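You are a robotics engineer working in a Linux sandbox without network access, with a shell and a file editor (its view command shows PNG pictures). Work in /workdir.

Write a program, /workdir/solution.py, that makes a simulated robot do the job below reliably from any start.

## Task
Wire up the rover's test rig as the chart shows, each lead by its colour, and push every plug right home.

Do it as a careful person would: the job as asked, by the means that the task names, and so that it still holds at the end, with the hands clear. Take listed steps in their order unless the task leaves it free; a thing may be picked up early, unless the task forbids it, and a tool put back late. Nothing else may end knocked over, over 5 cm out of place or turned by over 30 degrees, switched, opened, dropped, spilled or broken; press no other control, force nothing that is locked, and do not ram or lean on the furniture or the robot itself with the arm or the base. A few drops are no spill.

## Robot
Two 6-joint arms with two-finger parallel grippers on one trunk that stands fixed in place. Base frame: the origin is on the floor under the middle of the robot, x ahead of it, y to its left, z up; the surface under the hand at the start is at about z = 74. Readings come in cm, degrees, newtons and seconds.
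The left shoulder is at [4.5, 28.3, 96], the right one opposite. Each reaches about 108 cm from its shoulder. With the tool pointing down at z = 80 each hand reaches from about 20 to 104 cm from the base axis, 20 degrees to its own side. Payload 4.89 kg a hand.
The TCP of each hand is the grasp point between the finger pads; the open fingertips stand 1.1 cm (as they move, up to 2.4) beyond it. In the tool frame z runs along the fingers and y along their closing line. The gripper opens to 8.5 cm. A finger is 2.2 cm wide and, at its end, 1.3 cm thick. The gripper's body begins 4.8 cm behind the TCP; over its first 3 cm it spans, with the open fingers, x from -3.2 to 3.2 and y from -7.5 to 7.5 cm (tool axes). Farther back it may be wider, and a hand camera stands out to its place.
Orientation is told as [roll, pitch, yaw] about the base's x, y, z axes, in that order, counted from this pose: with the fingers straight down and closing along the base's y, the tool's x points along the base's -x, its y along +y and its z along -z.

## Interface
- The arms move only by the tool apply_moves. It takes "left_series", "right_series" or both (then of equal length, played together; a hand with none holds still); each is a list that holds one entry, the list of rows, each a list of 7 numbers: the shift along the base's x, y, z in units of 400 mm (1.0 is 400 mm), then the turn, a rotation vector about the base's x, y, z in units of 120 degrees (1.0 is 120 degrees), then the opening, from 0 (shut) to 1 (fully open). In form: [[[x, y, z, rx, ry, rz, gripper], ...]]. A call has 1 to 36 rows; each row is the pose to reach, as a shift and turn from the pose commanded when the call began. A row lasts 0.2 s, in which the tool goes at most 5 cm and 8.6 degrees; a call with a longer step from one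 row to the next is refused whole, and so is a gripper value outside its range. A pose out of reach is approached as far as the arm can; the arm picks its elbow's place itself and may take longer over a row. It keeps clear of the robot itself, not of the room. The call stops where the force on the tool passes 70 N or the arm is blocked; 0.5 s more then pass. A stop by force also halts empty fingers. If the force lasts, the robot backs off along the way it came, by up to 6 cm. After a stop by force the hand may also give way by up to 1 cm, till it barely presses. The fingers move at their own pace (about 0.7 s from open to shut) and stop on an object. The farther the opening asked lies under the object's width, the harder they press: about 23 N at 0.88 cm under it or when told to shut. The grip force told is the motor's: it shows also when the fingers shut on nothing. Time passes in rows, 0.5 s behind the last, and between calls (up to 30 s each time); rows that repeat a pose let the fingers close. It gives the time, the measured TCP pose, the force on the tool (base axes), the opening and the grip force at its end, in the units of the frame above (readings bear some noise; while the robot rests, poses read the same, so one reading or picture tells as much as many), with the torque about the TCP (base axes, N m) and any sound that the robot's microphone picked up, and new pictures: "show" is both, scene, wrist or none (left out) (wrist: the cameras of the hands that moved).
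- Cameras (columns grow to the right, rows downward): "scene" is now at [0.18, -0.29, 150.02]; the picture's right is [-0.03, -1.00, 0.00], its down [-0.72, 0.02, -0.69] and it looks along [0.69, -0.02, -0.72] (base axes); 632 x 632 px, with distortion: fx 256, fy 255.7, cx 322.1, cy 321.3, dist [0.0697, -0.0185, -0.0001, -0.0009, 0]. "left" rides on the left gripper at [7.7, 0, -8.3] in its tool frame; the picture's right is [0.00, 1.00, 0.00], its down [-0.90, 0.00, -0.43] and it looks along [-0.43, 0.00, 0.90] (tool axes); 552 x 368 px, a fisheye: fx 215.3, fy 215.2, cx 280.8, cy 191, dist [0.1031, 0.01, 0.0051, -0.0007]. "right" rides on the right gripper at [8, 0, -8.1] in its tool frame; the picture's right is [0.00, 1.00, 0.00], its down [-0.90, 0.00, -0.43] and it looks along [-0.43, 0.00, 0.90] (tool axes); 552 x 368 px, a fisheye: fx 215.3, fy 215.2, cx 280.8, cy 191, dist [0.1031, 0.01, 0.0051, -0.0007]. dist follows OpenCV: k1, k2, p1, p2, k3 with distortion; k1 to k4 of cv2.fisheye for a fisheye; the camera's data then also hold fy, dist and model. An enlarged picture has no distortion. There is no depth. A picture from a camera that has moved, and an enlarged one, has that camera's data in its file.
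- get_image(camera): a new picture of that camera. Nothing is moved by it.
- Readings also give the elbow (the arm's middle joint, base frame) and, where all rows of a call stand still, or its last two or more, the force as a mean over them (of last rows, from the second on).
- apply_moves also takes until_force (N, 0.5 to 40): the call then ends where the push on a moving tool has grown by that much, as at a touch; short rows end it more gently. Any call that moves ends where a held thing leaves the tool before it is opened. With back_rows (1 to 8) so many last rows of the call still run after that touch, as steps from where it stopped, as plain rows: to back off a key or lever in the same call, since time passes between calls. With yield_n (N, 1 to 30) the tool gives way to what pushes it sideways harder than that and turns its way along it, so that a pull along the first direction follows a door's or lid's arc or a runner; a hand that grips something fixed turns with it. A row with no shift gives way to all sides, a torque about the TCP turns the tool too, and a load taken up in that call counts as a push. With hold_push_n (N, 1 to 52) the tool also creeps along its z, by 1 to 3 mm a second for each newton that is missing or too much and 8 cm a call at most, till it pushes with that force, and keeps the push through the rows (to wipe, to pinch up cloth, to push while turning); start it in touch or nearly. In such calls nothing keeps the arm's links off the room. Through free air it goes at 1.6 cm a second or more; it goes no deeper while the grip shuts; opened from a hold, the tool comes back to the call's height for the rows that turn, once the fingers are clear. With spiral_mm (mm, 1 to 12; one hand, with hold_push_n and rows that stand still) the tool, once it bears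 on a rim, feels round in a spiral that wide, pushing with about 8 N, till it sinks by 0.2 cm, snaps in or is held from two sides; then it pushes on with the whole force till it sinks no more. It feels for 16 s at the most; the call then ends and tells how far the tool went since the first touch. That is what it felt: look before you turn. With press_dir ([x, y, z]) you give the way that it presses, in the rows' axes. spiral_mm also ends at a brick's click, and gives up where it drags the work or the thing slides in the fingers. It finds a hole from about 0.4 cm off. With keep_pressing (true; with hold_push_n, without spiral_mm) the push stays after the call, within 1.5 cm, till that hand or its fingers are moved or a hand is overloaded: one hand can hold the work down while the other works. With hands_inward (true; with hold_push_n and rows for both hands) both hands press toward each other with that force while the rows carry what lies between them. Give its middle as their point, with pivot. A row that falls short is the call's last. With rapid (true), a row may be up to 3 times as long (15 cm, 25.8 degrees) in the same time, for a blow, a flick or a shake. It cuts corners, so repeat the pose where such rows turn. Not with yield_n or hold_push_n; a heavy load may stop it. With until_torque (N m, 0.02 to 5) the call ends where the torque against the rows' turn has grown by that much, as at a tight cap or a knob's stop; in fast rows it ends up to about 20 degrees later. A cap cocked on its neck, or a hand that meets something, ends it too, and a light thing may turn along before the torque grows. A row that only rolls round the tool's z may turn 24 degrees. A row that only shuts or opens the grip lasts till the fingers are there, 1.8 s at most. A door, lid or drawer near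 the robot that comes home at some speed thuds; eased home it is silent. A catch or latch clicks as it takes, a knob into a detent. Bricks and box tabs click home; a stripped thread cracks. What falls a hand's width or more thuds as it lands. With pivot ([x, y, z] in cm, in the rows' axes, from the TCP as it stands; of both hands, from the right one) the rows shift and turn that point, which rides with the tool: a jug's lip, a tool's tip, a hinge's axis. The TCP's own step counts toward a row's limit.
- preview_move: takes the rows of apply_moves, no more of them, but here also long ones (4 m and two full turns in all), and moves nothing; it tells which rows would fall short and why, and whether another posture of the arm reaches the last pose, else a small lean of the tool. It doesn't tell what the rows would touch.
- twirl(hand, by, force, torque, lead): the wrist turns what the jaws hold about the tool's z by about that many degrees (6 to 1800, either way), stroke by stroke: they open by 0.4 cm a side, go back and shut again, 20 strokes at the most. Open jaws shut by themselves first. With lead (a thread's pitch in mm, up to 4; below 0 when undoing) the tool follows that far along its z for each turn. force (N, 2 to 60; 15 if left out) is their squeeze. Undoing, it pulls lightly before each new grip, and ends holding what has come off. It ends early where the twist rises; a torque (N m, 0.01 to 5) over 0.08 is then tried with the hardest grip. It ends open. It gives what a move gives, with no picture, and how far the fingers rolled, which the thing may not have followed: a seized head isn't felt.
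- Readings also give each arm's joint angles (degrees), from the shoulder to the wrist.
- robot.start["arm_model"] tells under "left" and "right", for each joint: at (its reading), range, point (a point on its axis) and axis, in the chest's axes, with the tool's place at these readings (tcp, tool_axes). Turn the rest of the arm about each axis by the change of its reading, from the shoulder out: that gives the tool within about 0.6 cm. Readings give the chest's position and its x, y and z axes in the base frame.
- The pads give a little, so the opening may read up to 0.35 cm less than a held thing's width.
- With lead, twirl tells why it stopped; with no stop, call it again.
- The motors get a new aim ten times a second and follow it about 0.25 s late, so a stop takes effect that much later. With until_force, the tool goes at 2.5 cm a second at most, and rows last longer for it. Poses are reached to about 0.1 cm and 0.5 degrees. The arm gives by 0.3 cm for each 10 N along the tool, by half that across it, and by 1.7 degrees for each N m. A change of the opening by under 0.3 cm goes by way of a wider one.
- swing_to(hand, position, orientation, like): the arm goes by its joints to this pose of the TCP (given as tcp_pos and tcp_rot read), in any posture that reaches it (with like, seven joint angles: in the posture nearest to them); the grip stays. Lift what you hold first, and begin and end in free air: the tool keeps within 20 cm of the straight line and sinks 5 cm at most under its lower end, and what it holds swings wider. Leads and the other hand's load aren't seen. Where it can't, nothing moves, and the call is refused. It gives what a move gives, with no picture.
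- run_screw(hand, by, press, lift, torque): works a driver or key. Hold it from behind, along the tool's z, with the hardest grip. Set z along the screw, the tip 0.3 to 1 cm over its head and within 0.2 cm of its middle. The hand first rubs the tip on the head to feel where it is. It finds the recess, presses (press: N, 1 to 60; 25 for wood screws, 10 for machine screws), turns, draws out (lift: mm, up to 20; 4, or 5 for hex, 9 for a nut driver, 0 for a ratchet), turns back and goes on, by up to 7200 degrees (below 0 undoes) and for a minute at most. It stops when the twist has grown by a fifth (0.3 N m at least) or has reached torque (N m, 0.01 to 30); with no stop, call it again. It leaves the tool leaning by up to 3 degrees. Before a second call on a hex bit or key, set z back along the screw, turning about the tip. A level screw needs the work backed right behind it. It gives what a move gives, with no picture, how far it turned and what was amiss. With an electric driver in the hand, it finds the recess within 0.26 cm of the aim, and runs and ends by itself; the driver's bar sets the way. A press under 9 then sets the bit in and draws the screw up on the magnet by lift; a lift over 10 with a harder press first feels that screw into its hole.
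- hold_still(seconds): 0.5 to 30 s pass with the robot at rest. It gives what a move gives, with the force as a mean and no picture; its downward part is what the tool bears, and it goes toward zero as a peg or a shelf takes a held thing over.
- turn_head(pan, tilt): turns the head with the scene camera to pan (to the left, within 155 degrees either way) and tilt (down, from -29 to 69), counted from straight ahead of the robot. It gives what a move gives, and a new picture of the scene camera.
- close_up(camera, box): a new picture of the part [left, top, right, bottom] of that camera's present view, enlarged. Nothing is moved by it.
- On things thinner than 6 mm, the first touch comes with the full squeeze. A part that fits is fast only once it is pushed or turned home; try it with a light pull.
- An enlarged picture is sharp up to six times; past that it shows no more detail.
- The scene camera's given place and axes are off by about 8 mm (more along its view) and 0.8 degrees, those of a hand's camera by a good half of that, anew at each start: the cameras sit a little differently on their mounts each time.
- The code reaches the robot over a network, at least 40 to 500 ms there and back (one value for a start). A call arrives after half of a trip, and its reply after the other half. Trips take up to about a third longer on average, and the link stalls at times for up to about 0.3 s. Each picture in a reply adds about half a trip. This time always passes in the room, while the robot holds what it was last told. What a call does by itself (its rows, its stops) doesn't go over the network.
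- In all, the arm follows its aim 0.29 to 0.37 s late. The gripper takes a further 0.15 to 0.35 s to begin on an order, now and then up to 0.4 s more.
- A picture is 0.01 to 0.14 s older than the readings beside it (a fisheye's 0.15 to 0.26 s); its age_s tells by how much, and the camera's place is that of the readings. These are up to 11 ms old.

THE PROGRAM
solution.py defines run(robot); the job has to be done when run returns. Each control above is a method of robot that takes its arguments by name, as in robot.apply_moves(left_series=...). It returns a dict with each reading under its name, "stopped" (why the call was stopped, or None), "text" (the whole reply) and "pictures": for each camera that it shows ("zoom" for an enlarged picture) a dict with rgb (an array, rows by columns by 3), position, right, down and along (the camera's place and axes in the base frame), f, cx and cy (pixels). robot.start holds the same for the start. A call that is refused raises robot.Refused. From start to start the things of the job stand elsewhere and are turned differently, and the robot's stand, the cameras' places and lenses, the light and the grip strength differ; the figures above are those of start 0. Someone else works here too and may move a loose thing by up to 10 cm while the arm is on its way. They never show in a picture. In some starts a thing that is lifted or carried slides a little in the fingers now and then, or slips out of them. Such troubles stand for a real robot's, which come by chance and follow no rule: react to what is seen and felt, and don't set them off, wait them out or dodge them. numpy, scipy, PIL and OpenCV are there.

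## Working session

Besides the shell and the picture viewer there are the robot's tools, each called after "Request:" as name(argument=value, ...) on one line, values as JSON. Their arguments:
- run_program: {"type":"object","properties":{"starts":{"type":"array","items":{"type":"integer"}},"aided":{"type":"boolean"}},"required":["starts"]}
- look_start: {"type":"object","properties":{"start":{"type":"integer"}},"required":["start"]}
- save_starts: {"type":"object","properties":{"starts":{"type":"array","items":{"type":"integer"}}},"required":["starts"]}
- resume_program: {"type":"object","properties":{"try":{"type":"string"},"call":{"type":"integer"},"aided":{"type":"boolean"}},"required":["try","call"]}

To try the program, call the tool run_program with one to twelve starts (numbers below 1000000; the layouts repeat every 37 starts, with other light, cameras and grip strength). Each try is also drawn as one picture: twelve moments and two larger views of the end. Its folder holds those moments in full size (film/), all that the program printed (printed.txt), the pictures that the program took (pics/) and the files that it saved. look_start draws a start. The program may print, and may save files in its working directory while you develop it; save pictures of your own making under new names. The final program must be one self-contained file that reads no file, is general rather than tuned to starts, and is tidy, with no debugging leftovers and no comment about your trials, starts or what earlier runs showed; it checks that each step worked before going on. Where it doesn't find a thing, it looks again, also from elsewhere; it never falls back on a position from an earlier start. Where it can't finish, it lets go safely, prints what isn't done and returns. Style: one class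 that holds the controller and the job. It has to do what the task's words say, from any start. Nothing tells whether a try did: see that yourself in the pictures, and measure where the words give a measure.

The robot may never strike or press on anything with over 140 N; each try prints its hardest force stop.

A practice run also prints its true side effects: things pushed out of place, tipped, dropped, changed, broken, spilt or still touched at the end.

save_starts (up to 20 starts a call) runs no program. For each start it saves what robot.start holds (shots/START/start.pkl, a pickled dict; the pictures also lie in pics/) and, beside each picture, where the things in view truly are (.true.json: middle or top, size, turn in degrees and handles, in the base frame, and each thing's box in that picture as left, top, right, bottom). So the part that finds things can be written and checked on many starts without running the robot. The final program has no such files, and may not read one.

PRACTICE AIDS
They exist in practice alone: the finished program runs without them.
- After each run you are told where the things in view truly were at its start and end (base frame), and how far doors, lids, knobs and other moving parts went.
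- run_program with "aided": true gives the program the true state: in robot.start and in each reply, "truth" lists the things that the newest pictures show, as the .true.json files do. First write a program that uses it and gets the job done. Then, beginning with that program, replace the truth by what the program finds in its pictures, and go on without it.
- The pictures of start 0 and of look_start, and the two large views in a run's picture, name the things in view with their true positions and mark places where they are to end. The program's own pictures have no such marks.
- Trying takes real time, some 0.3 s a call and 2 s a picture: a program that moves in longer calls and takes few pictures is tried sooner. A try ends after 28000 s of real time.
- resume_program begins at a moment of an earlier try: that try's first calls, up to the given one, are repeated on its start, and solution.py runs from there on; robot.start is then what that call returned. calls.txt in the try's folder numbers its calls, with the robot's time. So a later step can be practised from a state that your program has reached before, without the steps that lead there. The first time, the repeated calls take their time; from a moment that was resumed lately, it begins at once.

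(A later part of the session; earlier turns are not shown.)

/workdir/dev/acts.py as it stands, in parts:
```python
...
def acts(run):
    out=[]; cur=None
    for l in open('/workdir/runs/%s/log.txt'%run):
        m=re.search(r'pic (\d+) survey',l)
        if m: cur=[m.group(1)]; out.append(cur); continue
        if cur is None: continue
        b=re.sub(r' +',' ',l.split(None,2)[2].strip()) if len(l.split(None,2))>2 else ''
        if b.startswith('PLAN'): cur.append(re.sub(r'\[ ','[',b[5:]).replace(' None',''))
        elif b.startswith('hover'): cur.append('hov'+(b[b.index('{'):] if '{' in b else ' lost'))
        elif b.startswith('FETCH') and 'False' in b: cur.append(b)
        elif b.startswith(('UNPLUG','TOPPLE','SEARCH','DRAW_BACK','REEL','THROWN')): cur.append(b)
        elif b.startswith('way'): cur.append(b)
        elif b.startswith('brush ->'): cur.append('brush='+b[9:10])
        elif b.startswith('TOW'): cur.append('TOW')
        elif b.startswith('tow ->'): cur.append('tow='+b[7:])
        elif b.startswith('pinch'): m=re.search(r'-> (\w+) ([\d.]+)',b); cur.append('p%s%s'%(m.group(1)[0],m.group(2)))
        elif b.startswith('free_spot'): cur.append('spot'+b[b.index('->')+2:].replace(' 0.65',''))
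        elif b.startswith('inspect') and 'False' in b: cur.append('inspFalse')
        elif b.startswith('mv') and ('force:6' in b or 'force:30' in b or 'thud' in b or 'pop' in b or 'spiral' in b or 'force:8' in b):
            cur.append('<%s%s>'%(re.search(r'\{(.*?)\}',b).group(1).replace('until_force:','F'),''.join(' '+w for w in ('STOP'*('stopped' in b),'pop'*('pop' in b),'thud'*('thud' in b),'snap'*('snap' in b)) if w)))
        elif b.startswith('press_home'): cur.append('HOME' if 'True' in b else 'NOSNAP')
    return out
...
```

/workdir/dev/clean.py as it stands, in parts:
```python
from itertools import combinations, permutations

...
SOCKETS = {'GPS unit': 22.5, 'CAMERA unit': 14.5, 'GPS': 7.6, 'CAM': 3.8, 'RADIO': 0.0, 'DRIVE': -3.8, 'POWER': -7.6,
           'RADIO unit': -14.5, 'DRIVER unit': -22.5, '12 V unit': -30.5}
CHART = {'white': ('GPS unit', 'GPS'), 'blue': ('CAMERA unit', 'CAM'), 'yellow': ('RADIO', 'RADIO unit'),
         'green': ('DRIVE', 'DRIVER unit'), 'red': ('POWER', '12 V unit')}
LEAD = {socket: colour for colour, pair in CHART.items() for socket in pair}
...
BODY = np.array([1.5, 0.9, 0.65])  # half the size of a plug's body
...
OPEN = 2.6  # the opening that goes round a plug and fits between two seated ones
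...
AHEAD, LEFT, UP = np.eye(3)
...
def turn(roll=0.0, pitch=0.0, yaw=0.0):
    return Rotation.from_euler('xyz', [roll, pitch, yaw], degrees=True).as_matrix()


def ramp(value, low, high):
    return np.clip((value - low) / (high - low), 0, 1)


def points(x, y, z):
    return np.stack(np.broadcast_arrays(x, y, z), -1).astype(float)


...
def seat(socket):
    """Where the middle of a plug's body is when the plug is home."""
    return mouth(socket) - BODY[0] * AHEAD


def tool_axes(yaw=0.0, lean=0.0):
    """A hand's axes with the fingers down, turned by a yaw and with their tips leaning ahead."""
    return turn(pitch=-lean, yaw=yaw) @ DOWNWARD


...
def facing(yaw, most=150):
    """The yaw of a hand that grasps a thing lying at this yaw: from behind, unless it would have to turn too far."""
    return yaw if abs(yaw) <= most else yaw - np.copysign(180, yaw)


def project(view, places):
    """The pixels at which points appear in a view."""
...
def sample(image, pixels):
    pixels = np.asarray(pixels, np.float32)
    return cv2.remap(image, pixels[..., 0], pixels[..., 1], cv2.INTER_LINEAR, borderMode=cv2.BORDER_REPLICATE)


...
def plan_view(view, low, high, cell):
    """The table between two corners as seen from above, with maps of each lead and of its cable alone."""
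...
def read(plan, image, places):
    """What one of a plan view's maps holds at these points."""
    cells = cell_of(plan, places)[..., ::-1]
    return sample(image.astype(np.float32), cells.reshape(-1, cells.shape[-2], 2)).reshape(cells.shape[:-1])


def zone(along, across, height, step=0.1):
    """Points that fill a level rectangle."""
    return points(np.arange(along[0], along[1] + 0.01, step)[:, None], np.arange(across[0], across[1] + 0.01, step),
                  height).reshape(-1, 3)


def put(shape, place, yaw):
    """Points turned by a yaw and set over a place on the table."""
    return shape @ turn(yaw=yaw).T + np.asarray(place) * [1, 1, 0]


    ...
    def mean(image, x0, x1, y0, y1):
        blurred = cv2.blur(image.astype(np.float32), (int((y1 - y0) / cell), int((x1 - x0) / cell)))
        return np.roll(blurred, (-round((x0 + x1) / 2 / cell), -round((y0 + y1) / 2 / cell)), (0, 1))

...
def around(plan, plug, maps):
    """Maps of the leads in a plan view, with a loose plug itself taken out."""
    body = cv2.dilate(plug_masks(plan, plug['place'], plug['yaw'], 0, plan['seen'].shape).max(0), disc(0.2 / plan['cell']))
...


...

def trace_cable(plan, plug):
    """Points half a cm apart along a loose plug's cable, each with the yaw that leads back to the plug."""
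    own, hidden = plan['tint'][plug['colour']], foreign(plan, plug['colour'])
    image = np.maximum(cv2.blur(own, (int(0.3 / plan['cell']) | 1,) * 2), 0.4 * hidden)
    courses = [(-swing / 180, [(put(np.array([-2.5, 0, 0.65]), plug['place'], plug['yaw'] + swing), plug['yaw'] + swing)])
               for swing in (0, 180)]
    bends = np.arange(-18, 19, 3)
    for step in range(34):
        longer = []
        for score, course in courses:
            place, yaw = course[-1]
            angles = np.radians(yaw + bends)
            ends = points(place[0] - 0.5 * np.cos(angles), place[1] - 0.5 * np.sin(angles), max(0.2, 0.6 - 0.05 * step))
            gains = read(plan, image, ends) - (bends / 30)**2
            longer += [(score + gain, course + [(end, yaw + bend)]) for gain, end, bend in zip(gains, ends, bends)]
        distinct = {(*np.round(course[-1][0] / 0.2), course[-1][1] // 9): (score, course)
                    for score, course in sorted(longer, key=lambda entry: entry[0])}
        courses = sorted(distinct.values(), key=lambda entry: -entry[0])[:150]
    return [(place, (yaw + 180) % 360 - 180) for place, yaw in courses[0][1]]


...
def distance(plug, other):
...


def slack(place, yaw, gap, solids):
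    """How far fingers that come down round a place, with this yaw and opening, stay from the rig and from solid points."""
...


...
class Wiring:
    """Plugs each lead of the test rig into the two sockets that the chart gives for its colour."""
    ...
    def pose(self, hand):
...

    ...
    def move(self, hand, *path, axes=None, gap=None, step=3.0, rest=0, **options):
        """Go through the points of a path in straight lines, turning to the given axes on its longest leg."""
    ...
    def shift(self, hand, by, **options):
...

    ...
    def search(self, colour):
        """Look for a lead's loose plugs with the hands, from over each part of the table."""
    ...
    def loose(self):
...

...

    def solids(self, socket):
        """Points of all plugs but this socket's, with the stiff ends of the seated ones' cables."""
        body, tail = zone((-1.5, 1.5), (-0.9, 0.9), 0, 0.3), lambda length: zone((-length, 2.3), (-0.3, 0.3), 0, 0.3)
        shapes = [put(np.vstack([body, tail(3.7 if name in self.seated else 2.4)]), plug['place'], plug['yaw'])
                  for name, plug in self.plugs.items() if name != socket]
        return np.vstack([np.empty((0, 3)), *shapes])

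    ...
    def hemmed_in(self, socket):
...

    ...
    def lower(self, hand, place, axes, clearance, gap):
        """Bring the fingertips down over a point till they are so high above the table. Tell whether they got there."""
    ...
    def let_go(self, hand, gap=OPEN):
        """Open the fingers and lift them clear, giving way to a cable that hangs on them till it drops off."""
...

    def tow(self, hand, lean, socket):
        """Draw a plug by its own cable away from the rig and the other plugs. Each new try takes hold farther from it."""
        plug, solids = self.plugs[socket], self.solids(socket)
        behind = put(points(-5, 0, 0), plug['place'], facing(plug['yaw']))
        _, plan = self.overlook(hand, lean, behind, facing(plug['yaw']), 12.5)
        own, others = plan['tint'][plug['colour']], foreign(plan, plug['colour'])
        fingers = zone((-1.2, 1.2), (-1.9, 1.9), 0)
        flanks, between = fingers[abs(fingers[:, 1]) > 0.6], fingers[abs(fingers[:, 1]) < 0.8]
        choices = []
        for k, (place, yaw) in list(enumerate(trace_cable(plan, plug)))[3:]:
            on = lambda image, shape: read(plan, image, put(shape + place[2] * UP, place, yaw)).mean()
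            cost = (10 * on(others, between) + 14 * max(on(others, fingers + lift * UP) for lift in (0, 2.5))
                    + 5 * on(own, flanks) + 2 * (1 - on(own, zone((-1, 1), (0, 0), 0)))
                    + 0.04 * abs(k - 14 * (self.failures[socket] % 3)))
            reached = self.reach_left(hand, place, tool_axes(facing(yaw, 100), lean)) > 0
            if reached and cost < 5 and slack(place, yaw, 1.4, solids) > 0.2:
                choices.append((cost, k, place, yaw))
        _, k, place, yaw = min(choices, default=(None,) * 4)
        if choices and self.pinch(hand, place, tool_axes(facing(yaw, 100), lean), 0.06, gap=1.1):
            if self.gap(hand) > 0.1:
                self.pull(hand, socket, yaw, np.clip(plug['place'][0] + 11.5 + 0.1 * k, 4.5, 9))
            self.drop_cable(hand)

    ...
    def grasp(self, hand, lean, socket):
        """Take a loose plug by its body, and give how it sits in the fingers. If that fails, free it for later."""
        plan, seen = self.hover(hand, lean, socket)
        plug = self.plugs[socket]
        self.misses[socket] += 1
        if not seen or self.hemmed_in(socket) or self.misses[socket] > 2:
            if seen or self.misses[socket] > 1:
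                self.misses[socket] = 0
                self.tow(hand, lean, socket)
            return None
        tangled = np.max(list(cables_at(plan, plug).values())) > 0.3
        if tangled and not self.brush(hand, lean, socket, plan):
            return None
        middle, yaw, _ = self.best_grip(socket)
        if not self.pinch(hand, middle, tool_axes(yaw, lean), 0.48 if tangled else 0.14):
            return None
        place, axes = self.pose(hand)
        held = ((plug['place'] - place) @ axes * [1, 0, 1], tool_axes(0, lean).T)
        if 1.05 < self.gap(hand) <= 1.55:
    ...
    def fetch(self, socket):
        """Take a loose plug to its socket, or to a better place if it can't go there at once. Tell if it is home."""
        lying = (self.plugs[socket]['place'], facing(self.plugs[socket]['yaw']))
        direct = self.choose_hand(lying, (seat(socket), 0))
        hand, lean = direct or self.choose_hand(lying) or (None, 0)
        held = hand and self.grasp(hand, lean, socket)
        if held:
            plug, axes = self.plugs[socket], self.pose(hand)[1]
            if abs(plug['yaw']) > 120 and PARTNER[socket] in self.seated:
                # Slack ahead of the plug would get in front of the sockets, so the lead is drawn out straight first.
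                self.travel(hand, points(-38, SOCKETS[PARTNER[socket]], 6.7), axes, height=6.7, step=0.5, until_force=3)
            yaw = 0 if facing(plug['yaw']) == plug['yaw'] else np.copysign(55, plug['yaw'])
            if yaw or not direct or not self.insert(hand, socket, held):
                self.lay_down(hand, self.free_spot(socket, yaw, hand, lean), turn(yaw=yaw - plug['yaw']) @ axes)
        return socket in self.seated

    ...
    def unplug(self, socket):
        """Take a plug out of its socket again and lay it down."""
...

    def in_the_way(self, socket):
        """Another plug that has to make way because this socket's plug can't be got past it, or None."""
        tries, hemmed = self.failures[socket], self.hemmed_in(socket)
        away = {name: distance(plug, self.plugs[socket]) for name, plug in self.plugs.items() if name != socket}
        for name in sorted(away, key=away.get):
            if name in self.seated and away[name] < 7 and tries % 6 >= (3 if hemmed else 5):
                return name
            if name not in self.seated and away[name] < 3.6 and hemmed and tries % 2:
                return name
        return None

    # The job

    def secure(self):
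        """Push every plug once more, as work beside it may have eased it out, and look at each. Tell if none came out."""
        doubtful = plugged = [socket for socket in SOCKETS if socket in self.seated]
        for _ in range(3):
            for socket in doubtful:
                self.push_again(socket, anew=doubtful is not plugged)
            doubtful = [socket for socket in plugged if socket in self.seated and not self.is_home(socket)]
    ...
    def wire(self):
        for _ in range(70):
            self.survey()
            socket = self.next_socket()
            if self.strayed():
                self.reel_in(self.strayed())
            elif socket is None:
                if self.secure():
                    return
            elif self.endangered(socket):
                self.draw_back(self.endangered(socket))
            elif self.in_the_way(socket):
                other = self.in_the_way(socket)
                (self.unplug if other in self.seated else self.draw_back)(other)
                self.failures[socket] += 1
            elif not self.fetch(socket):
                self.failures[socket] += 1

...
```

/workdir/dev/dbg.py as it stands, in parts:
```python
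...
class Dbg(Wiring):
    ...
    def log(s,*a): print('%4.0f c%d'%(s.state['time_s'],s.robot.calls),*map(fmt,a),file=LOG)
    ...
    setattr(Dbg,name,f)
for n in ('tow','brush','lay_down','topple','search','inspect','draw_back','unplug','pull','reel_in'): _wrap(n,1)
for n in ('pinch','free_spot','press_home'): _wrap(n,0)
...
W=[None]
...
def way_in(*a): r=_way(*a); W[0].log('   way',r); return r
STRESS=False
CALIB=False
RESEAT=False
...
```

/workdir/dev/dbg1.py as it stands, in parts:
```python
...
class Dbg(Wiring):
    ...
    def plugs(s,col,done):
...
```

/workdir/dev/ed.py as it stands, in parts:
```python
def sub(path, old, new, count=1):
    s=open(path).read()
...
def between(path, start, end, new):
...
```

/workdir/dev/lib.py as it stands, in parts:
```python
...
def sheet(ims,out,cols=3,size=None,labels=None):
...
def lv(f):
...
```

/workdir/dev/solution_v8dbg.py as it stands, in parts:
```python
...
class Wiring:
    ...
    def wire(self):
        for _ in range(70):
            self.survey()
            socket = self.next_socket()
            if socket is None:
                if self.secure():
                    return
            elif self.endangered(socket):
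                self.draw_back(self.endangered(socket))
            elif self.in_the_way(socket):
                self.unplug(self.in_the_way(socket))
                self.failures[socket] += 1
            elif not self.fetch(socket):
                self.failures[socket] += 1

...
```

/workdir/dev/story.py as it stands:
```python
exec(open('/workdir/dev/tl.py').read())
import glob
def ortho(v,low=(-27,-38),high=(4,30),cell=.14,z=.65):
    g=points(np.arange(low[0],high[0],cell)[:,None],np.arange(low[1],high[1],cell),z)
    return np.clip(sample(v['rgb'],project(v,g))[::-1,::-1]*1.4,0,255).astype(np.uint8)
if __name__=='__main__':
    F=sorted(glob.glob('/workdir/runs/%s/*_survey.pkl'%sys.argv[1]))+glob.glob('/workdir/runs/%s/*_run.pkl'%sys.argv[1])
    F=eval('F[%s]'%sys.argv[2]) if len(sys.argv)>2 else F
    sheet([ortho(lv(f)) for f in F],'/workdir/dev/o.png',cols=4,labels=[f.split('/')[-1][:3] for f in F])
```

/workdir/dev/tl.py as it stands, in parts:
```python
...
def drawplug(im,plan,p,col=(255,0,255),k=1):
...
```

View /workdir/dev/o.png

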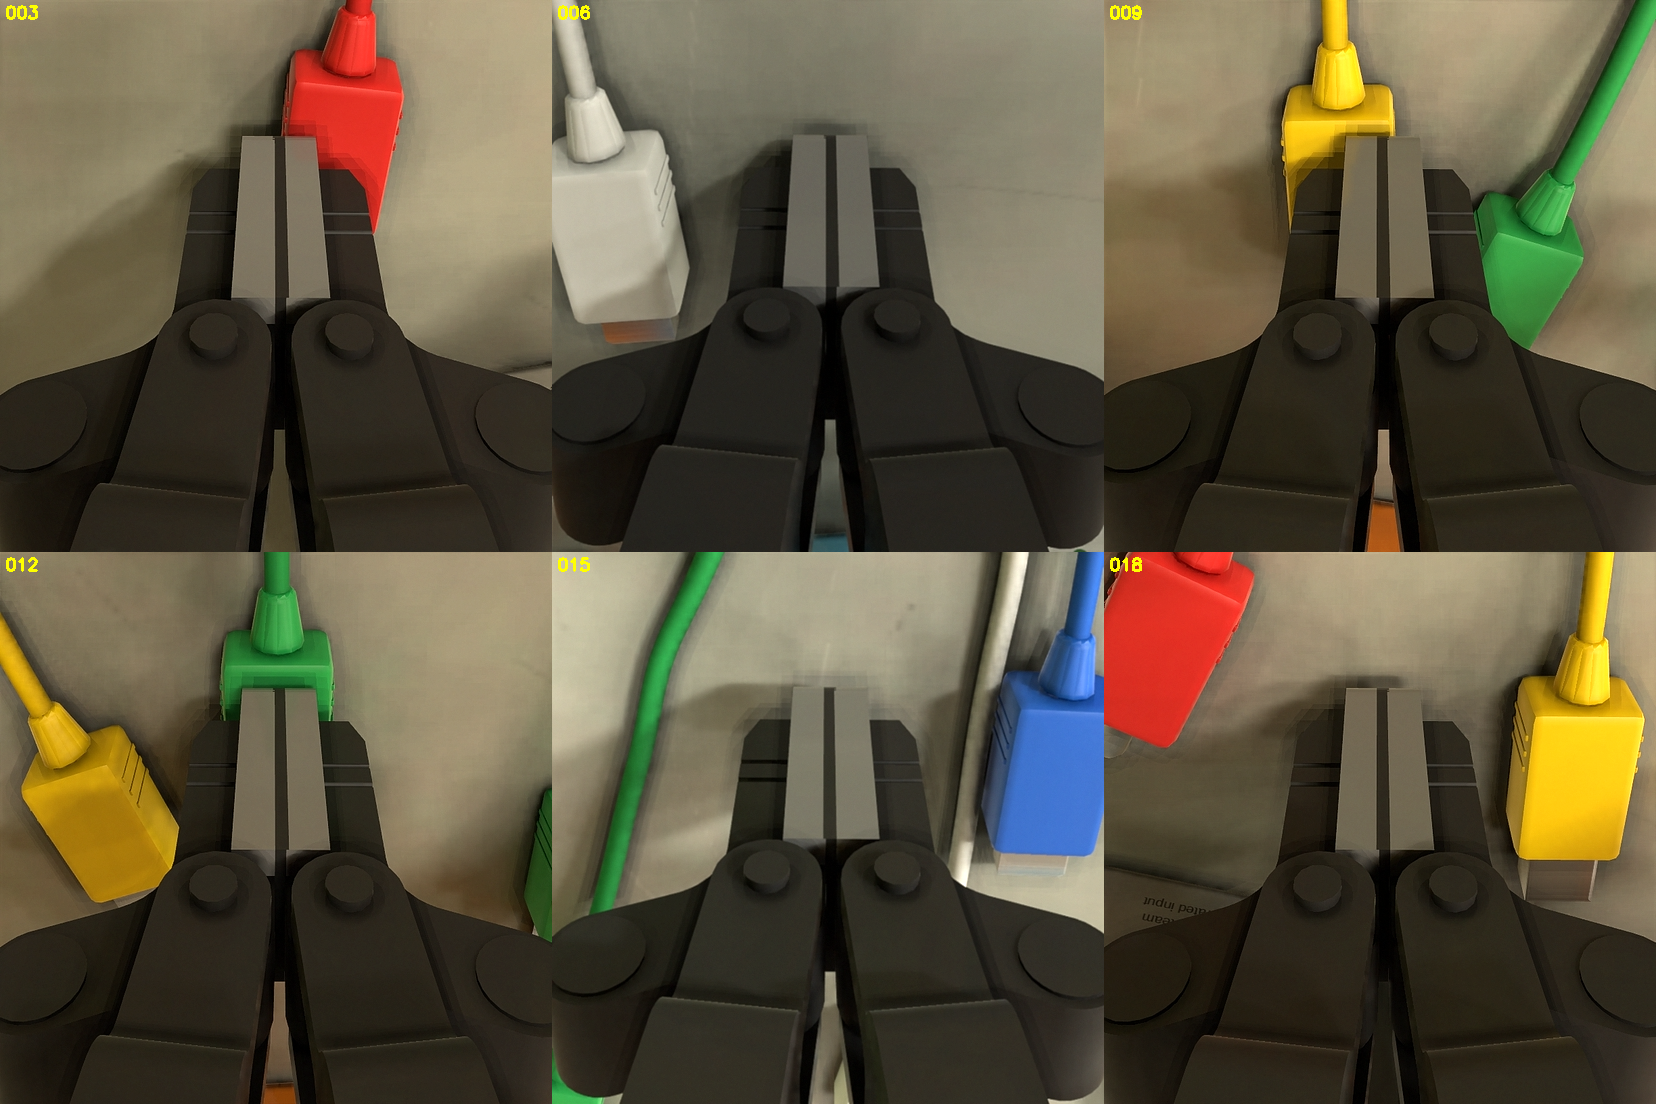

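```bash
cd /workdir/dev; python3 acts.py 025_start121 | cut -c1-260; echo; python3 acts.py 025_start87 6: | cut -c1-260; echo; python3 acts.py 025_start161 6: | cut -c1-260; python3 story.py 025_start124 20:32
```

```text
1 (GPS unit) w[-9.38 10.62] y18 s0.81 {risk:0.00 room:2.00} hov{} grip [-0.12 -0. 0. ] 18.07 2.08 pT1.82 <F8.90 STOP> HOME
5 (GPS) w[-7.12 5.38] y-30 s0.78 {risk:0.00 room:3.64} hov{} grip [-0.12 -0. 0. ] -26.53 3.88 pT1.78 <F8.50 STOP> HOME
9 DRAW_BACK DRIVE hov{} grip [-0.12 -0. 0. ] 2.70 2.19 TOW pT0.27 tow=None
12 (DRIVER unit) g[-7.62 -12. ] y6 s0.81 {risk:0.00 room:2.00} hov{} grip [-0.12 0. 0. ] 5.68 1.93 pT1.80 HOME
16 (DRIVE) g[-10.88 -5.25] y18 s0.82 {risk:0.00 room:1.87} hov{} grip [-0.12 0. 0. ] 17.50 1.79 pT1.81 THROWN
19 SEARCH yellow SEARCH green REEL_IN DRIVE pT0.22
28 SEARCH yellow (DRIVE) g[-29.25 -8.12] y-165 s0.74 {risk:0.00 room:7.02} hov{yellow:[0. 0.7]} grip [-0.12 0. 0. ] 18.00 6.67 way [0. 0. 0.] brush=T pT1.83 spot [-20. -11.]
35 SEARCH yellow (DRIVE) g[-21.88 -11.38] y-159 s0.75 {risk:0.00 room:0.81} hov{} grip [-0.12 -0. 0. ] 24.00 0.89 pT1.77 spot [-20. -13.]
41 SEARCH yellow (DRIVE) g[-21.38 -14. ] y-132 s0.74 {risk:0.00 room:2.08} hov{} grip [-0.12 -0. 0. ] -138.79 2.57 pT1.80 <hold_push_n:17 spiral_mm:5> <hold_push_n:17 spiral_mm:5 STOP> <F30.50 STOP> NOSNAP <hold_push_n:17 spiral_mm:5 STOP> <F30.30 STOP> NOSNAP
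52 SEARCH yellow (DRIVE) g[-22. -17.25] y-78 s0.84 {risk:0.00 room:1.40} hov{red:[0. 3.08]} grip [-0.12 -0. 0. ] -86.29 0.91 way [0. 0. 0.] brush=T pT1.78 <hold_push_n:17 spiral_mm:5 STOP> NOSNAP <hold_push_n:17 spiral_mm:5 STOP> <F30.60 STOP> NOSNAP spot [-17
64 SEARCH yellow (DRIVE) g[-17.75 -17. ] y-36 s0.84 {risk:0.00 room:0.21} hov{red:[0. 0.25]} grip [-0.9 0. 0. ] -46.00 0.33 pT1.79 spot [-17. -15.]
72 SEARCH yellow (DRIVE) g[-16.12 -15.62] y-18 s0.85 {risk:0.00 room:0.84} hov{} grip [-0.12 -0. 0. ] -18.00 0.79 pT1.80 spot [-17. -15.]
80 SEARCH yellow (DRIVE) g[-17.75 -16.88] y-30 s0.84 {risk:0.00 room:0.14} hov{red:[0. 0.19]} grip [-0.9 -0. 0. ] -33.00 0.27 pT1.80 spot [-17. -15.]
88 SEARCH yellow (DRIVE) g[-15.88 -15.5 ] y-12 s0.84 {risk:0.00 room:0.99} hov{} grip [-0.12 0. 0. ] -11.38 1.09 pT1.86 spot [-17. -15.]
96 SEARCH yellow (DRIVE) g[-17.25 -16.88] y-30 s0.85 {risk:0.00 room:0.18} hov{red:[0. 0.15]} grip [-0.9 -0. 0. ] -43.00 0.29 pT1.81 spot [-16. -14.]
104 SEARCH yellow (DRIVE) g[-16. -16.] y-39 s0.87 {risk:0.00 room:0.44} hov{white:[0. 0.24]} grip [-0.12 -0. 0. ] -45.00 0.28 pT1.78 spot [-16. -15.]
112 SEARCH yellow (DRIVE) g[-15.62 -15.25] y-3 s0.81 {risk:0.00 room:1.10} hov{} grip [-0.12 -0. 0. ] -3.00 1.16 pT2.15
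118 SEARCH yellow (RADIO) y[-16.9 -4.7] y3 s0.86 {risk:0.00 room:1.71} hov{green:[0. 3.09] white:[0. 0.21]} grip [-0.12 0. 0. ] 3.22 1.80 way [0. 1. 0.] brush=T pT1.80 HOME
127 SEARCH yellow REEL_IN RADIO unit pT0.37
132 (RADIO unit) y[-28.5 -20.5] y-165 s0.73 {risk:0.00 room:5.94} hov{red:[0. 3.67]} grip [-0.12 -0. 0. ] 15.00 5.96 way [0. 0. 0.] brush=T pT1.78 spot [-17. -12.]
135 (RADIO unit) y[-16.88 -12.5 ] y-66 s0.82 {risk:0.00 room:2.01} hov{green:[0. 0.22] white:[0. 0.14]} grip [-0.12 -0. 0. ] -66.46 1.93 pT1.81 HOME
139 (12 V unit) r[-17.12 -27.5 ] y-18 s0.83 {risk:0.00 room:3.63} hov{} grip [-0.12 0. 0. ] -16.94 3.56 pT1.78 <F6.00 STOP> HOME
143 (POWER) r[-16.12 -20.88] y36 s0.84 {risk:0.00 room:0.39} hov{green:[0. 0.62]} grip [-0.5 0. 0. ] 32.78 0.36 way [-0.25 -0.25 0. ] brush=T pT1.80 HOME
148 (CAM) b[-8.12 22.25] y-3 s0.75 {risk:0.24 room:1.91} hov{white:[1.98 0. ]} grip [-0.12 0. 0. ] -5.52 2.06 way [ 0.75 -2. 0. ] brush=T pT1.80 HOME
153 (CAMERA unit) b[-7.25 27.75] y27 s0.87 {risk:0.00 room:2.74} hov{} grip [-0.12 -0. 0. ] 27.06 2.83 pT1.81 HOME
157 pT1.81 pT1.80 pT1.79 pT1.79 pT1.82 pT1.80 pT1.81 pT1.80 pT1.80

25 (CAM) b[-12.75 2.12] y-45 s0.89 {risk:0.00 room:6.40} hov{} grip [-0.12 -0. 0. ] -47.76 6.52 pT1.80 HOME
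29 DRAW_BACK RADIO unit hov{} grip [-0.12 -0. 0. ] 18.35 0.71 TOW pT0.29 tow=None
32 (RADIO) y[-10.12 -13.25] y15 s0.79 {risk:0.25 room:1.13} hov{} grip [-0.12 -0. 0. ] 14.84 1.24 pT1.82 <F8.50 STOP> HOME
36 (RADIO unit) y[-6.75 -19.38] y3 s0.75 {risk:0.00 room:-0.96} hov{red:[0. 6.96] green:[0. 3.07]} hem grip [-0.12 0.2 0. ] 2.82 -0.89 TOW pT0.35 tow=None
39 DRAW_BACK POWER hov{yellow:[0.03 0.12] green:[2.02 0. ]} hem grip [-0.12 -0.2 0. ] -42.00 -0.86 TOW pT0.28 tow=None
42 (RADIO unit) y[-14.38 -16.38] y6 s0.67 {risk:0.00 room:-0.97} hov{red:[0. 1.22] green:[0. 3.37] white:[0. 0.12]} hem grip [-0.12 0. 0. ] 5.55 -0.99 TOW pT0.37 tow=None
45 DRAW_BACK POWER hov{green:[2.12 0. ]} hem grip [-0.12 -0.2 0. ] -45.00 -0.78 TOW pT0.26 tow=None
48 (RADIO unit) y[-17.38 -13.88] y6 s0.71 {risk:0.00 room:-0.97} hov{red:[0. 5.63] green:[0. 2.23]} hem grip [-0.12 -0. 0. ] 8.29 -0.91 TOW pT0.30 tow=None
51 DRAW_BACK POWER hov{green:[0. 2.52]} hem grip [-0.12 -0.2 0. ] -26.94 -0.93 TOW pT0.27 tow=None
54 (RADIO unit) y[-18.5 -11.25] y15 s0.71 {risk:0.00 room:-0.61} hov{red:[0. 1.27] green:[1.36 4.87]} hem grip [-0.12 0.2 0. ] 15.19 -0.50 TOW pT0.37 tow=None
57 DRAW_BACK POWER hov{yellow:[0.04 1.14] green:[1.56 3.17]} hem grip [-0.12 0. 0. ] -34.55 -1.09 TOW pT0.38 tow=None
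60 (RADIO unit) y[-22. -9.] y21 s0.79 {risk:0.00 room:-0.46} hov{green:[0. 2.62]} hem grip [-0.12 0.2 0. ] 21.13 -0.37 TOW pT0.35 tow=None
63 DRAW_BACK POWER hov{yellow:[0. 1.] green:[0. 1.08]} hem grip [-0.12 -0.2 0. ] -26.32 -0.94 TOW pT0.30 tow=None
66 (RADIO unit) y[-21.25 -13.62] y-3 s0.79 {risk:0.00 room:0.38} hov{green:[0. 2.43]} grip [-0.12 0. 0. ] 4.49 0.19 way [ 0. -0.5 0. ] brush=T pT1.81 HOME
71 (POWER) r[-18.5 -11.12] y33 s0.83 {risk:0.00 room:4.83} hov{yellow:[0. 2.23] green:[0. 4.75] white:[0. 0.29]} grip [-0.12 -0. 0. ] 32.87 4.79 way [ 2.5 -1.75 0. ] brush=T pT1.81 HOME
76 (12 V unit) r[-18.12 -24.12] y-60 s0.83 {risk:0.00 room:9.26} hov{white:[0. 0.13]} grip [-0.12 0. 0. ] -62.69 9.51 pT1.80 HOME
80 pT1.79 pT1.81 pT1.76 pT1.79 pT1.80 pT1.80 pT1.81 pT1.80 pT1.78 pT1.79

25 (CAM) b[-12.75 2.38] y-45 s0.86 {risk:0.00 room:6.22} hov{} grip [-0.12 0. 0. ] -47.80 6.52 pT1.79 HOME
29 DRAW_BACK RADIO unit hov{} grip [-0.12 -0. 0. ] 18.97 0.86 TOW pT0.19 tow=None
32 (RADIO) y[-9.75 -13.12] y15 s0.74 {risk:0.27 room:1.30} hov{} grip [-0.12 -0. 0. ] 15.46 1.35 pT1.79 <F8.89 STOP> HOME
36 (RADIO unit) y[-5.88 -19.75] y0 s0.74 {risk:0.00 room:-1.10} hov{red:[0. 5.49] green:[0. 4.11]} hem grip [-0.12 -0. 0. ] 0.01 -1.02 TOW pT0.34 tow=None
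39 DRAW_BACK POWER hov{yellow:[0.03 0.19] green:[2.28 0. ] white:[0. 0.14]} hem grip [-0.12 -0.2 0. ] -51.08 -0.82 TOW pT0.24 tow=None
42 (RADIO unit) y[-11.62 -17.12] y0 s0.59 {risk:0.00 room:-0.62} hov{red:[0. 0.13] green:[0. 4.19] white:[0. 0.18]} hem grip [-0.12 0.2 0. ] -2.43 -0.69 TOW pT0.31 tow=None
45 DRAW_BACK POWER hov{yellow:[0. 0.15] green:[0.01 2.66]} hem grip [-0.12 -0.2 0. ] -53.88 -0.80 TOW pT0.19 tow=None
48 (RADIO unit) y[-14.12 -14.88] y-9 s0.64 {risk:0.00 room:-0.68} hov{red:[0. 0.29] green:[0. 4.66]} hem grip [-0.12 -0. 0. ] 1.00 -0.65 TOW pT0.32 tow=None
51 DRAW_BACK POWER hov{yellow:[0. 0.26] green:[0. 1.07]} hem grip [-0.12 -0. 0. ] -38.67 -1.01 TOW pT0.19 tow=None
54 (RADIO unit) y[-17.5 -10.12] y12 s0.68 {risk:0.00 room:-0.71} hov{red:[0. 0.36] green:[0. 1.91]} hem grip [-0.12 0.2 0. ] 13.17 -0.87 TOW pT0.31 tow=None
57 DRAW_BACK POWER hov{yellow:[0.03 4.02] green:[1.45 5.28]} hem grip [-0.12 0. 0. ] -24.84 -1.07 TOW pT0.31 tow=None
60 (RADIO unit) y[-16.25 -8. ] y24 s0.62 {risk:0.00 room:2.26} hov{yellow:[0. 0.72] green:[0. 4.55]} grip [-0.12 0. 0. ] 21.57 1.63 way [ 0. -0.25 0. ] brush=T pT1.82 HOME
65 (POWER) r[-16.25 -13.62] y-3 s0.71 {risk:0.00 room:3.50} hov{yellow:[0. 2.79] green:[0. 1.5]} grip [-0.12 -0. 0. ] -0.57 3.35 way [0. 0. 0.] brush=T pT1.80 <F8.70 STOP> HOME
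70 (12 V unit) r[-14.62 -27.62] y-48 s0.79 {risk:0.00 room:7.63} hov{} grip [-0.12 -0. 0. ] -51.18 8.01 pT1.78 <F6.30 STOP> HOME
74 pT1.78 pT1.80 pT1.80 pT1.81 pT1.82 pT1.81 pT1.80 pT1.80 pT1.82 pT1.82
```

View /workdir/dev/o.png

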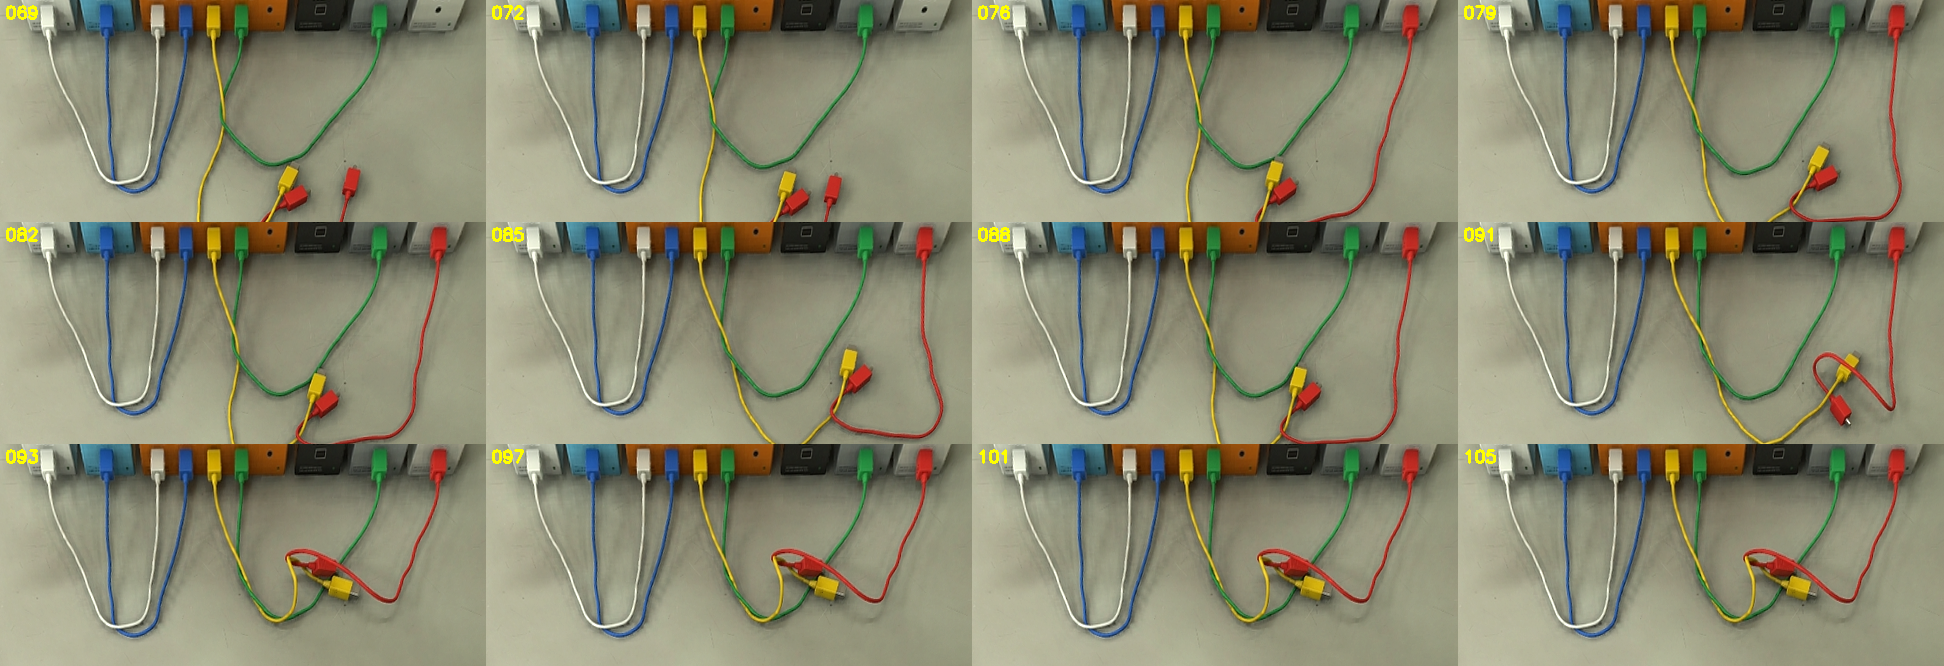

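```bash
cd /workdir/dev; python3 story.py 025_start121 3:19; awk '/pic 64 survey/,/pic 80 survey/' ../runs/025_start121/log.txt | cut -c1-220 | grep -v "pic \|fit_plug"
```

```text
 925 c397 SEARCH yellow
 944 c406   search -> (y[-16.9  -4.7] y3 s0.85 y[-17.   -4.7] y3 s0.69)
 944 c406 survey 3 (b[-7.75 27.88] y-3 s0.84 b[-8.25 22.25] y-3 s0.75 y[-16.9  -4.7] y3 s0.85 y[-17.75 -10.25] y-9 s0.00 g[-17.75 -17.  ] y-36 s0.84 r[-18.25 -19.88] y15 s0.84 r[-15.88 -27.62] y6 s0.85) [0.2 0.2 0.1 5.7 
 944 c406 PLAN (DRIVE) g[-17.75 -17.  ] y-36 s0.84 {risk:0.00 room:0.21}
 948 c408   hover right 0 g[-18.03 -16.92] y-36 s0.92 err[ 0.03  0.09 -0.5 ] tyaw139 tilt103 {red:[0.   0.25]}  grip [-0.9  0.   0. ] -46.00 0.33
 960 c414   pinch right [-18.76 -16.39   0.65] R[  0.   0. -46.] 0.14 -> True 1.79 [-18.73 -16.43   2.61]
 960 c415   refit ([-0.81  0.06  1.81] R[ -0.  -13.1  -0. ]) err[-0.05  0.05 -0.25] tyaw134 tilt102
 976 c421   refit ([-0.79  0.07  1.81] R[ -0.  -13.1  -0. ]) err[-0.14  0.08 -0.26] tyaw180 tilt88
 976 c421   free_spot DRIVE 0 right 0 -> [-17.   -15.     0.65]
 976 c421 LAY_DOWN right [-17.   -15.     0.65] R[-0.1 -0.1 -9.9]
 991 c424      mv r {until_force:3} ([-17.   -15.09   2.58] R[  0.1  -0.1 -10. ]) F [0.3 1.  0.4] gap 1.79 stopped in row 14 (right hand): the force on the tool changed by as much as was asked; the commanded pose now 
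1000 c426   lay_down -> None
1000 c426   fetch -> False
1002 c428 SEARCH yellow
1020 c437   search -> (y[-16.9  -4.6] y3 s0.85 y[-17.   -4.7] y3 s0.69)
1020 c437 survey 3 (b[-7.75 27.88] y-3 s0.84 b[-8.12 22.25] y-3 s0.76 y[-16.9  -4.6] y3 s0.85 y[-17.75 -10.25] y-9 s0.00 g[-16.12 -15.62] y-18 s0.85 r[-18.5  -20.12] y15 s0.83 r[-15.88 -27.62] y6 s0.84) [0.2 0.3 0.1 5.7 
1020 c437 PLAN (DRIVE) g[-16.12 -15.62] y-18 s0.85 {risk:0.00 room:0.84}
1023 c439   hover right 0 g[-16.35 -15.61] y-18 s0.92 err[-0.01  0.06 -0.6 ] tyaw159 tilt103 {}  grip [-0.12 -0.    0.  ] -18.00 0.79
1034 c445   pinch right [-16.46 -15.57   0.65] R[  0.   0. -18.] 0.14 -> True 1.80 [-16.51 -15.61   2.59]
1034 c446   refit ([-0.    0.04  1.53] R[ -0.  -12.8   0. ]) err[-0.15  0.09 -0.19] tyaw162 tilt104
1050 c452   refit ([0.06 0.04 1.55] R[ -0.  -12.8   0. ]) err[-0.23  0.06 -0.17] tyaw180 tilt91
1050 c452   free_spot DRIVE 0 right 0 -> [-17.   -15.     0.65]
1050 c452 LAY_DOWN right [-17.   -15.     0.65] R[-0.1 -0.3 -0.1]
1075 c457   lay_down -> None
1075 c457   fetch -> False
```

View /workdir/dev/o.png

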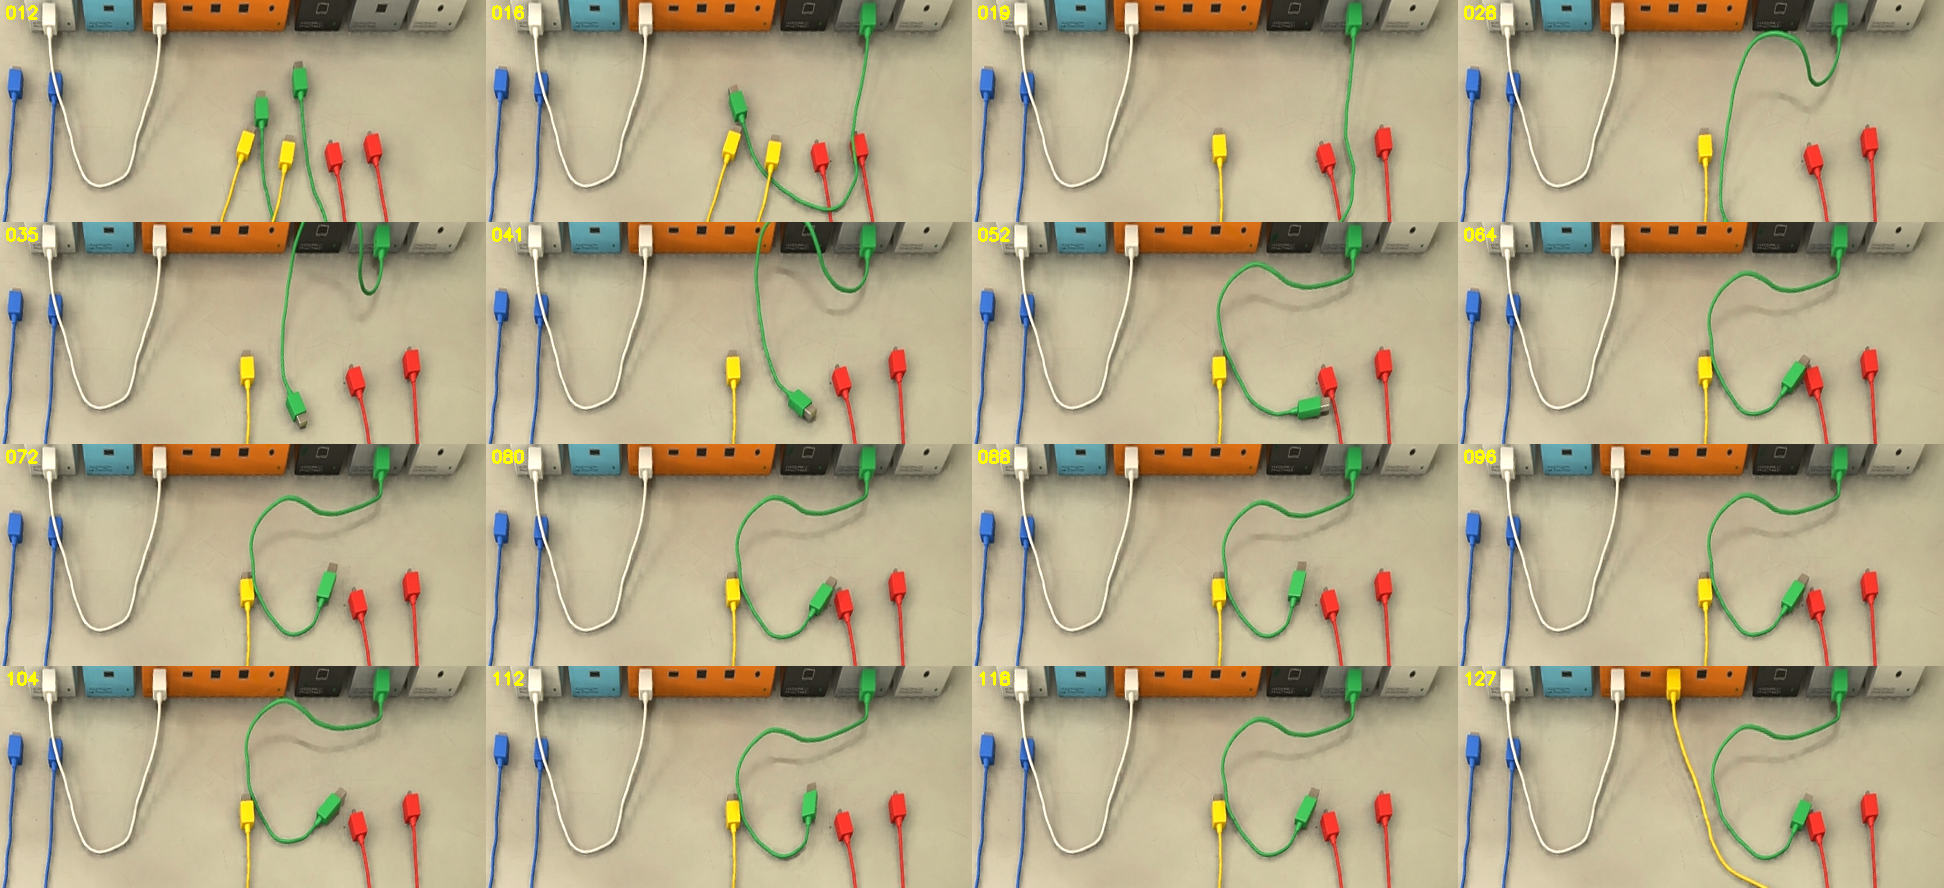

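```bash
cd /workdir/dev; cat > e40.py <<'EOF'
exec(open('ed.py').read())
sub('see.py','''def trace_cable(plan, plug):''','''def way_out(plan, plug, solids, overhead):
    """The shift that leaves a plug with room and few cables round it and pushes no other along, or None."""
    place, yaw = plug['place'], plug['yaw']
    cables = np.max(list(around(plan, plug, 'cable').values()), axis=0)
    clear = lambda shift: min(slack(part, yaw, -0.8, solids) for part in put(points([-1.3, 0, 1.2], 0, 0), place + shift, yaw))
    offers = []
    for length, angle in product((2.5, 3.5, 4.5, 5.5), range(0, 360, 20)):
        way = length * turn(yaw=angle)[:, 0]
        path, end = np.linspace(0.1, 1, 7)[:, None] * way, place + 0.85 * way
        room = slack(end, yaw, OPEN, solids)
        if room > 0.2 and min(slack(place + shift, yaw, 0.4, overhead) for shift in (0 * way, *path)) > 0:
            pushing = max(min(clear(0), 0.2) - min(map(clear, path)), 0)
            clutter = read(plan, cables, put(zone((-1.6, 2.6), (-3, 3), 1.0, 0.2), end, yaw)).mean()
            offers.append((2 * pushing + 6 * clutter - min(room, 1.2) + 0.08 * length + 0.6 * ramp(end[0], -9, -4), *way))
    return np.array(min(offers)[1:]) if offers else None


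def trace_cable(plan, plug):''')
sub('head.py','combinations, permutations','combinations, permutations, product')
sub(J,'''    def solids(self, socket):
        """Points of all plugs but this socket's, with the stiff ends of the seated ones' cables."""''','''    def solids(self, *sockets):
        """Points of all plugs but those for these sockets, with the stiff ends of the seated ones' cables."""''')
sub(J,"for name, plug in self.plugs.items() if name != socket]\n        return np.vstack","for name, plug in self.plugs.items() if name not in sockets]\n        return np.vstack")
sub(J,'''    def tow(self, hand, lean, socket):''','''    def slide(self, hand, lean, socket, plan):
        """Press the shut fingers on a plug's top and slide it to where it has room. Tell if there is such a place."""
        plug = self.plugs[socket]
        way = way_out(plan, plug, self.solids(socket), self.solids(*self.loose()))
        if way is None:
            return False
        self.move(hand, gap=0)
        place = plug['place'] - 0.3 * way / np.linalg.norm(way)
        if self.lower(hand, place, tool_axes(facing(plug['yaw']), lean), 2 * BODY[2] + 0.7, 0):
            self.shift(hand, -1.2 * UP, step=0.1, until_force=2)
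            pressed = self.pose(hand)[0] - 0.25 * UP
            self.move(hand, pressed, pressed + way, step=0.25, until_force=16)
            self.let_go(hand, gap=0)
        return True

    def tow(self, hand, lean, socket):''')
sub(J,'''                self.misses[socket] = 0
                self.tow(hand, lean, socket)
''','''                self.misses[socket] = 0
                if not (seen and self.failures[socket] % 2 == 0 and self.slide(hand, lean, socket, plan)):
                    self.tow(hand, lean, socket)
''')
between(J,'    def in_the_way','    # The job','''    def in_the_way(self, socket):
        """A seated plug that has to come out again because this socket's plug can't be got past it, or None."""
        if self.failures[socket] % 6 < (3 if self.hemmed_in(socket) else 5):
            return None
        away = {name: distance(self.plugs[name], self.plugs[socket]) for name in SOCKETS if name in self.seated}
        return min((name for name in away if away[name] < 7), key=away.get, default=None)

''')
sub(J,'''                other = self.in_the_way(socket)
                (self.unplug if other in self.seated else self.draw_back)(other)
''','''                self.unplug(self.in_the_way(socket))
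''')
sub(J,'''        held = hand and self.grasp(hand, lean, socket)
''','''        if self.failures[socket] % 4 == 3:
            lean = 14  # a plug that its cable tips nose-up can only be brought level by a hand that leans
        held = hand and self.grasp(hand, lean, socket)
''')
sub('dbg.py',"'pull','reel_in')","'pull','reel_in','slide')")
sub('dbg.py',"STRESS=False\nCALIB","_wo=way_out\ndef way_out(*a): r=_wo(*a); W[0].log('   way out',r); return r\nSTRESS=False\nCALIB")
sub('acts.py',"        elif b.startswith('TOW')","        elif b.startswith('SLIDE'): cur.append('SLIDE')\n        elif b.startswith('TOW')")
EOF
python3 e40.py; ./mk.sh
cat > t32.py <<'EOF'
exec(open('/workdir/dev/tl.py').read())
exec(open('/workdir/dev/job.py').read().join(['','']) if 0 else '')
import glob,re,time
ns={}; exec(open('/workdir/dev/clean.py').read(),ns); globals().update(ns)
ims=[];labs=[]
for d in sorted(glob.glob('/workdir/runs/02[0-5]_*')+glob.glob('/workdir/runs/019_*')):
    try: L=open(d+'/log.txt').read().split('\n')
    except: continue
    k=0
    for i,l in enumerate(L):
        m=re.search(r'pic (\d+) hover',l)
        if m: n=int(m.group(1))
        if ' hover ' in l and ' hem ' in l:
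            k+=1
            if k not in (1,3,20): continue
            v=lv('%s/%03d_hover.pkl'%(d,n))
            m=re.search(r'hover \w+ \d+ (\w)\[\s*(\S+)\s+(\S+)\s*\] y(\S+)',l)
            col=[c for c in CHART if c[0]==m.group(1)][0]
            p=dict(colour=col,place=np.array([float(m.group(2)),float(m.group(3)),.65]),yaw=float(m.group(4)))
            w=Wiring.__new__(Wiring); w.seated=set(v['seated']); w.plugs={s:dict(colour=LEAD[s],place=seat(s),yaw=0) for s in w.seated}
            sv=[x for x in L[:i] if re.search(r'c\d+ survey ',x)][-1]
            for j,q in enumerate(re.findall(r'(\w)\[\s*(\S+)\s+(\S+)\s*\] y(\S+)',sv)):
                pl=np.array([float(q[1]),float(q[2]),.65])
                if np.linalg.norm(pl-p['place'])>1.2 or q[0]!=col[0]: w.plugs[j]=dict(colour=q[0],place=pl,yaw=float(q[3]))
            plan=plan_view(v,p['place'][:2]-14,p['place'][:2]+14,0.06)
            t=time.time(); way=way_out(plan,p,w.solids(),w.solids(*w.loose())); t=time.time()-t
            im=np.clip(sample(v['rgb'],project(v,plan['grid']))*1.4,0,255).astype(np.uint8)
            drawplug(im,plan,p,(0,255,255))
            if way is not None: drawplug(im,plan,dict(p,place=p['place']+.85*way))
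            ims.append(im[70:-70,70:-70][::-1,::-1].copy()); labs.append(d[14:]+':%d %.1fs'%(n,t))
print(len(ims)); sheet(ims,'/workdir/dev/o.png',cols=6,labels=labs)
EOF
python3 t32.py
```

```text
clean.py: 396
46
```

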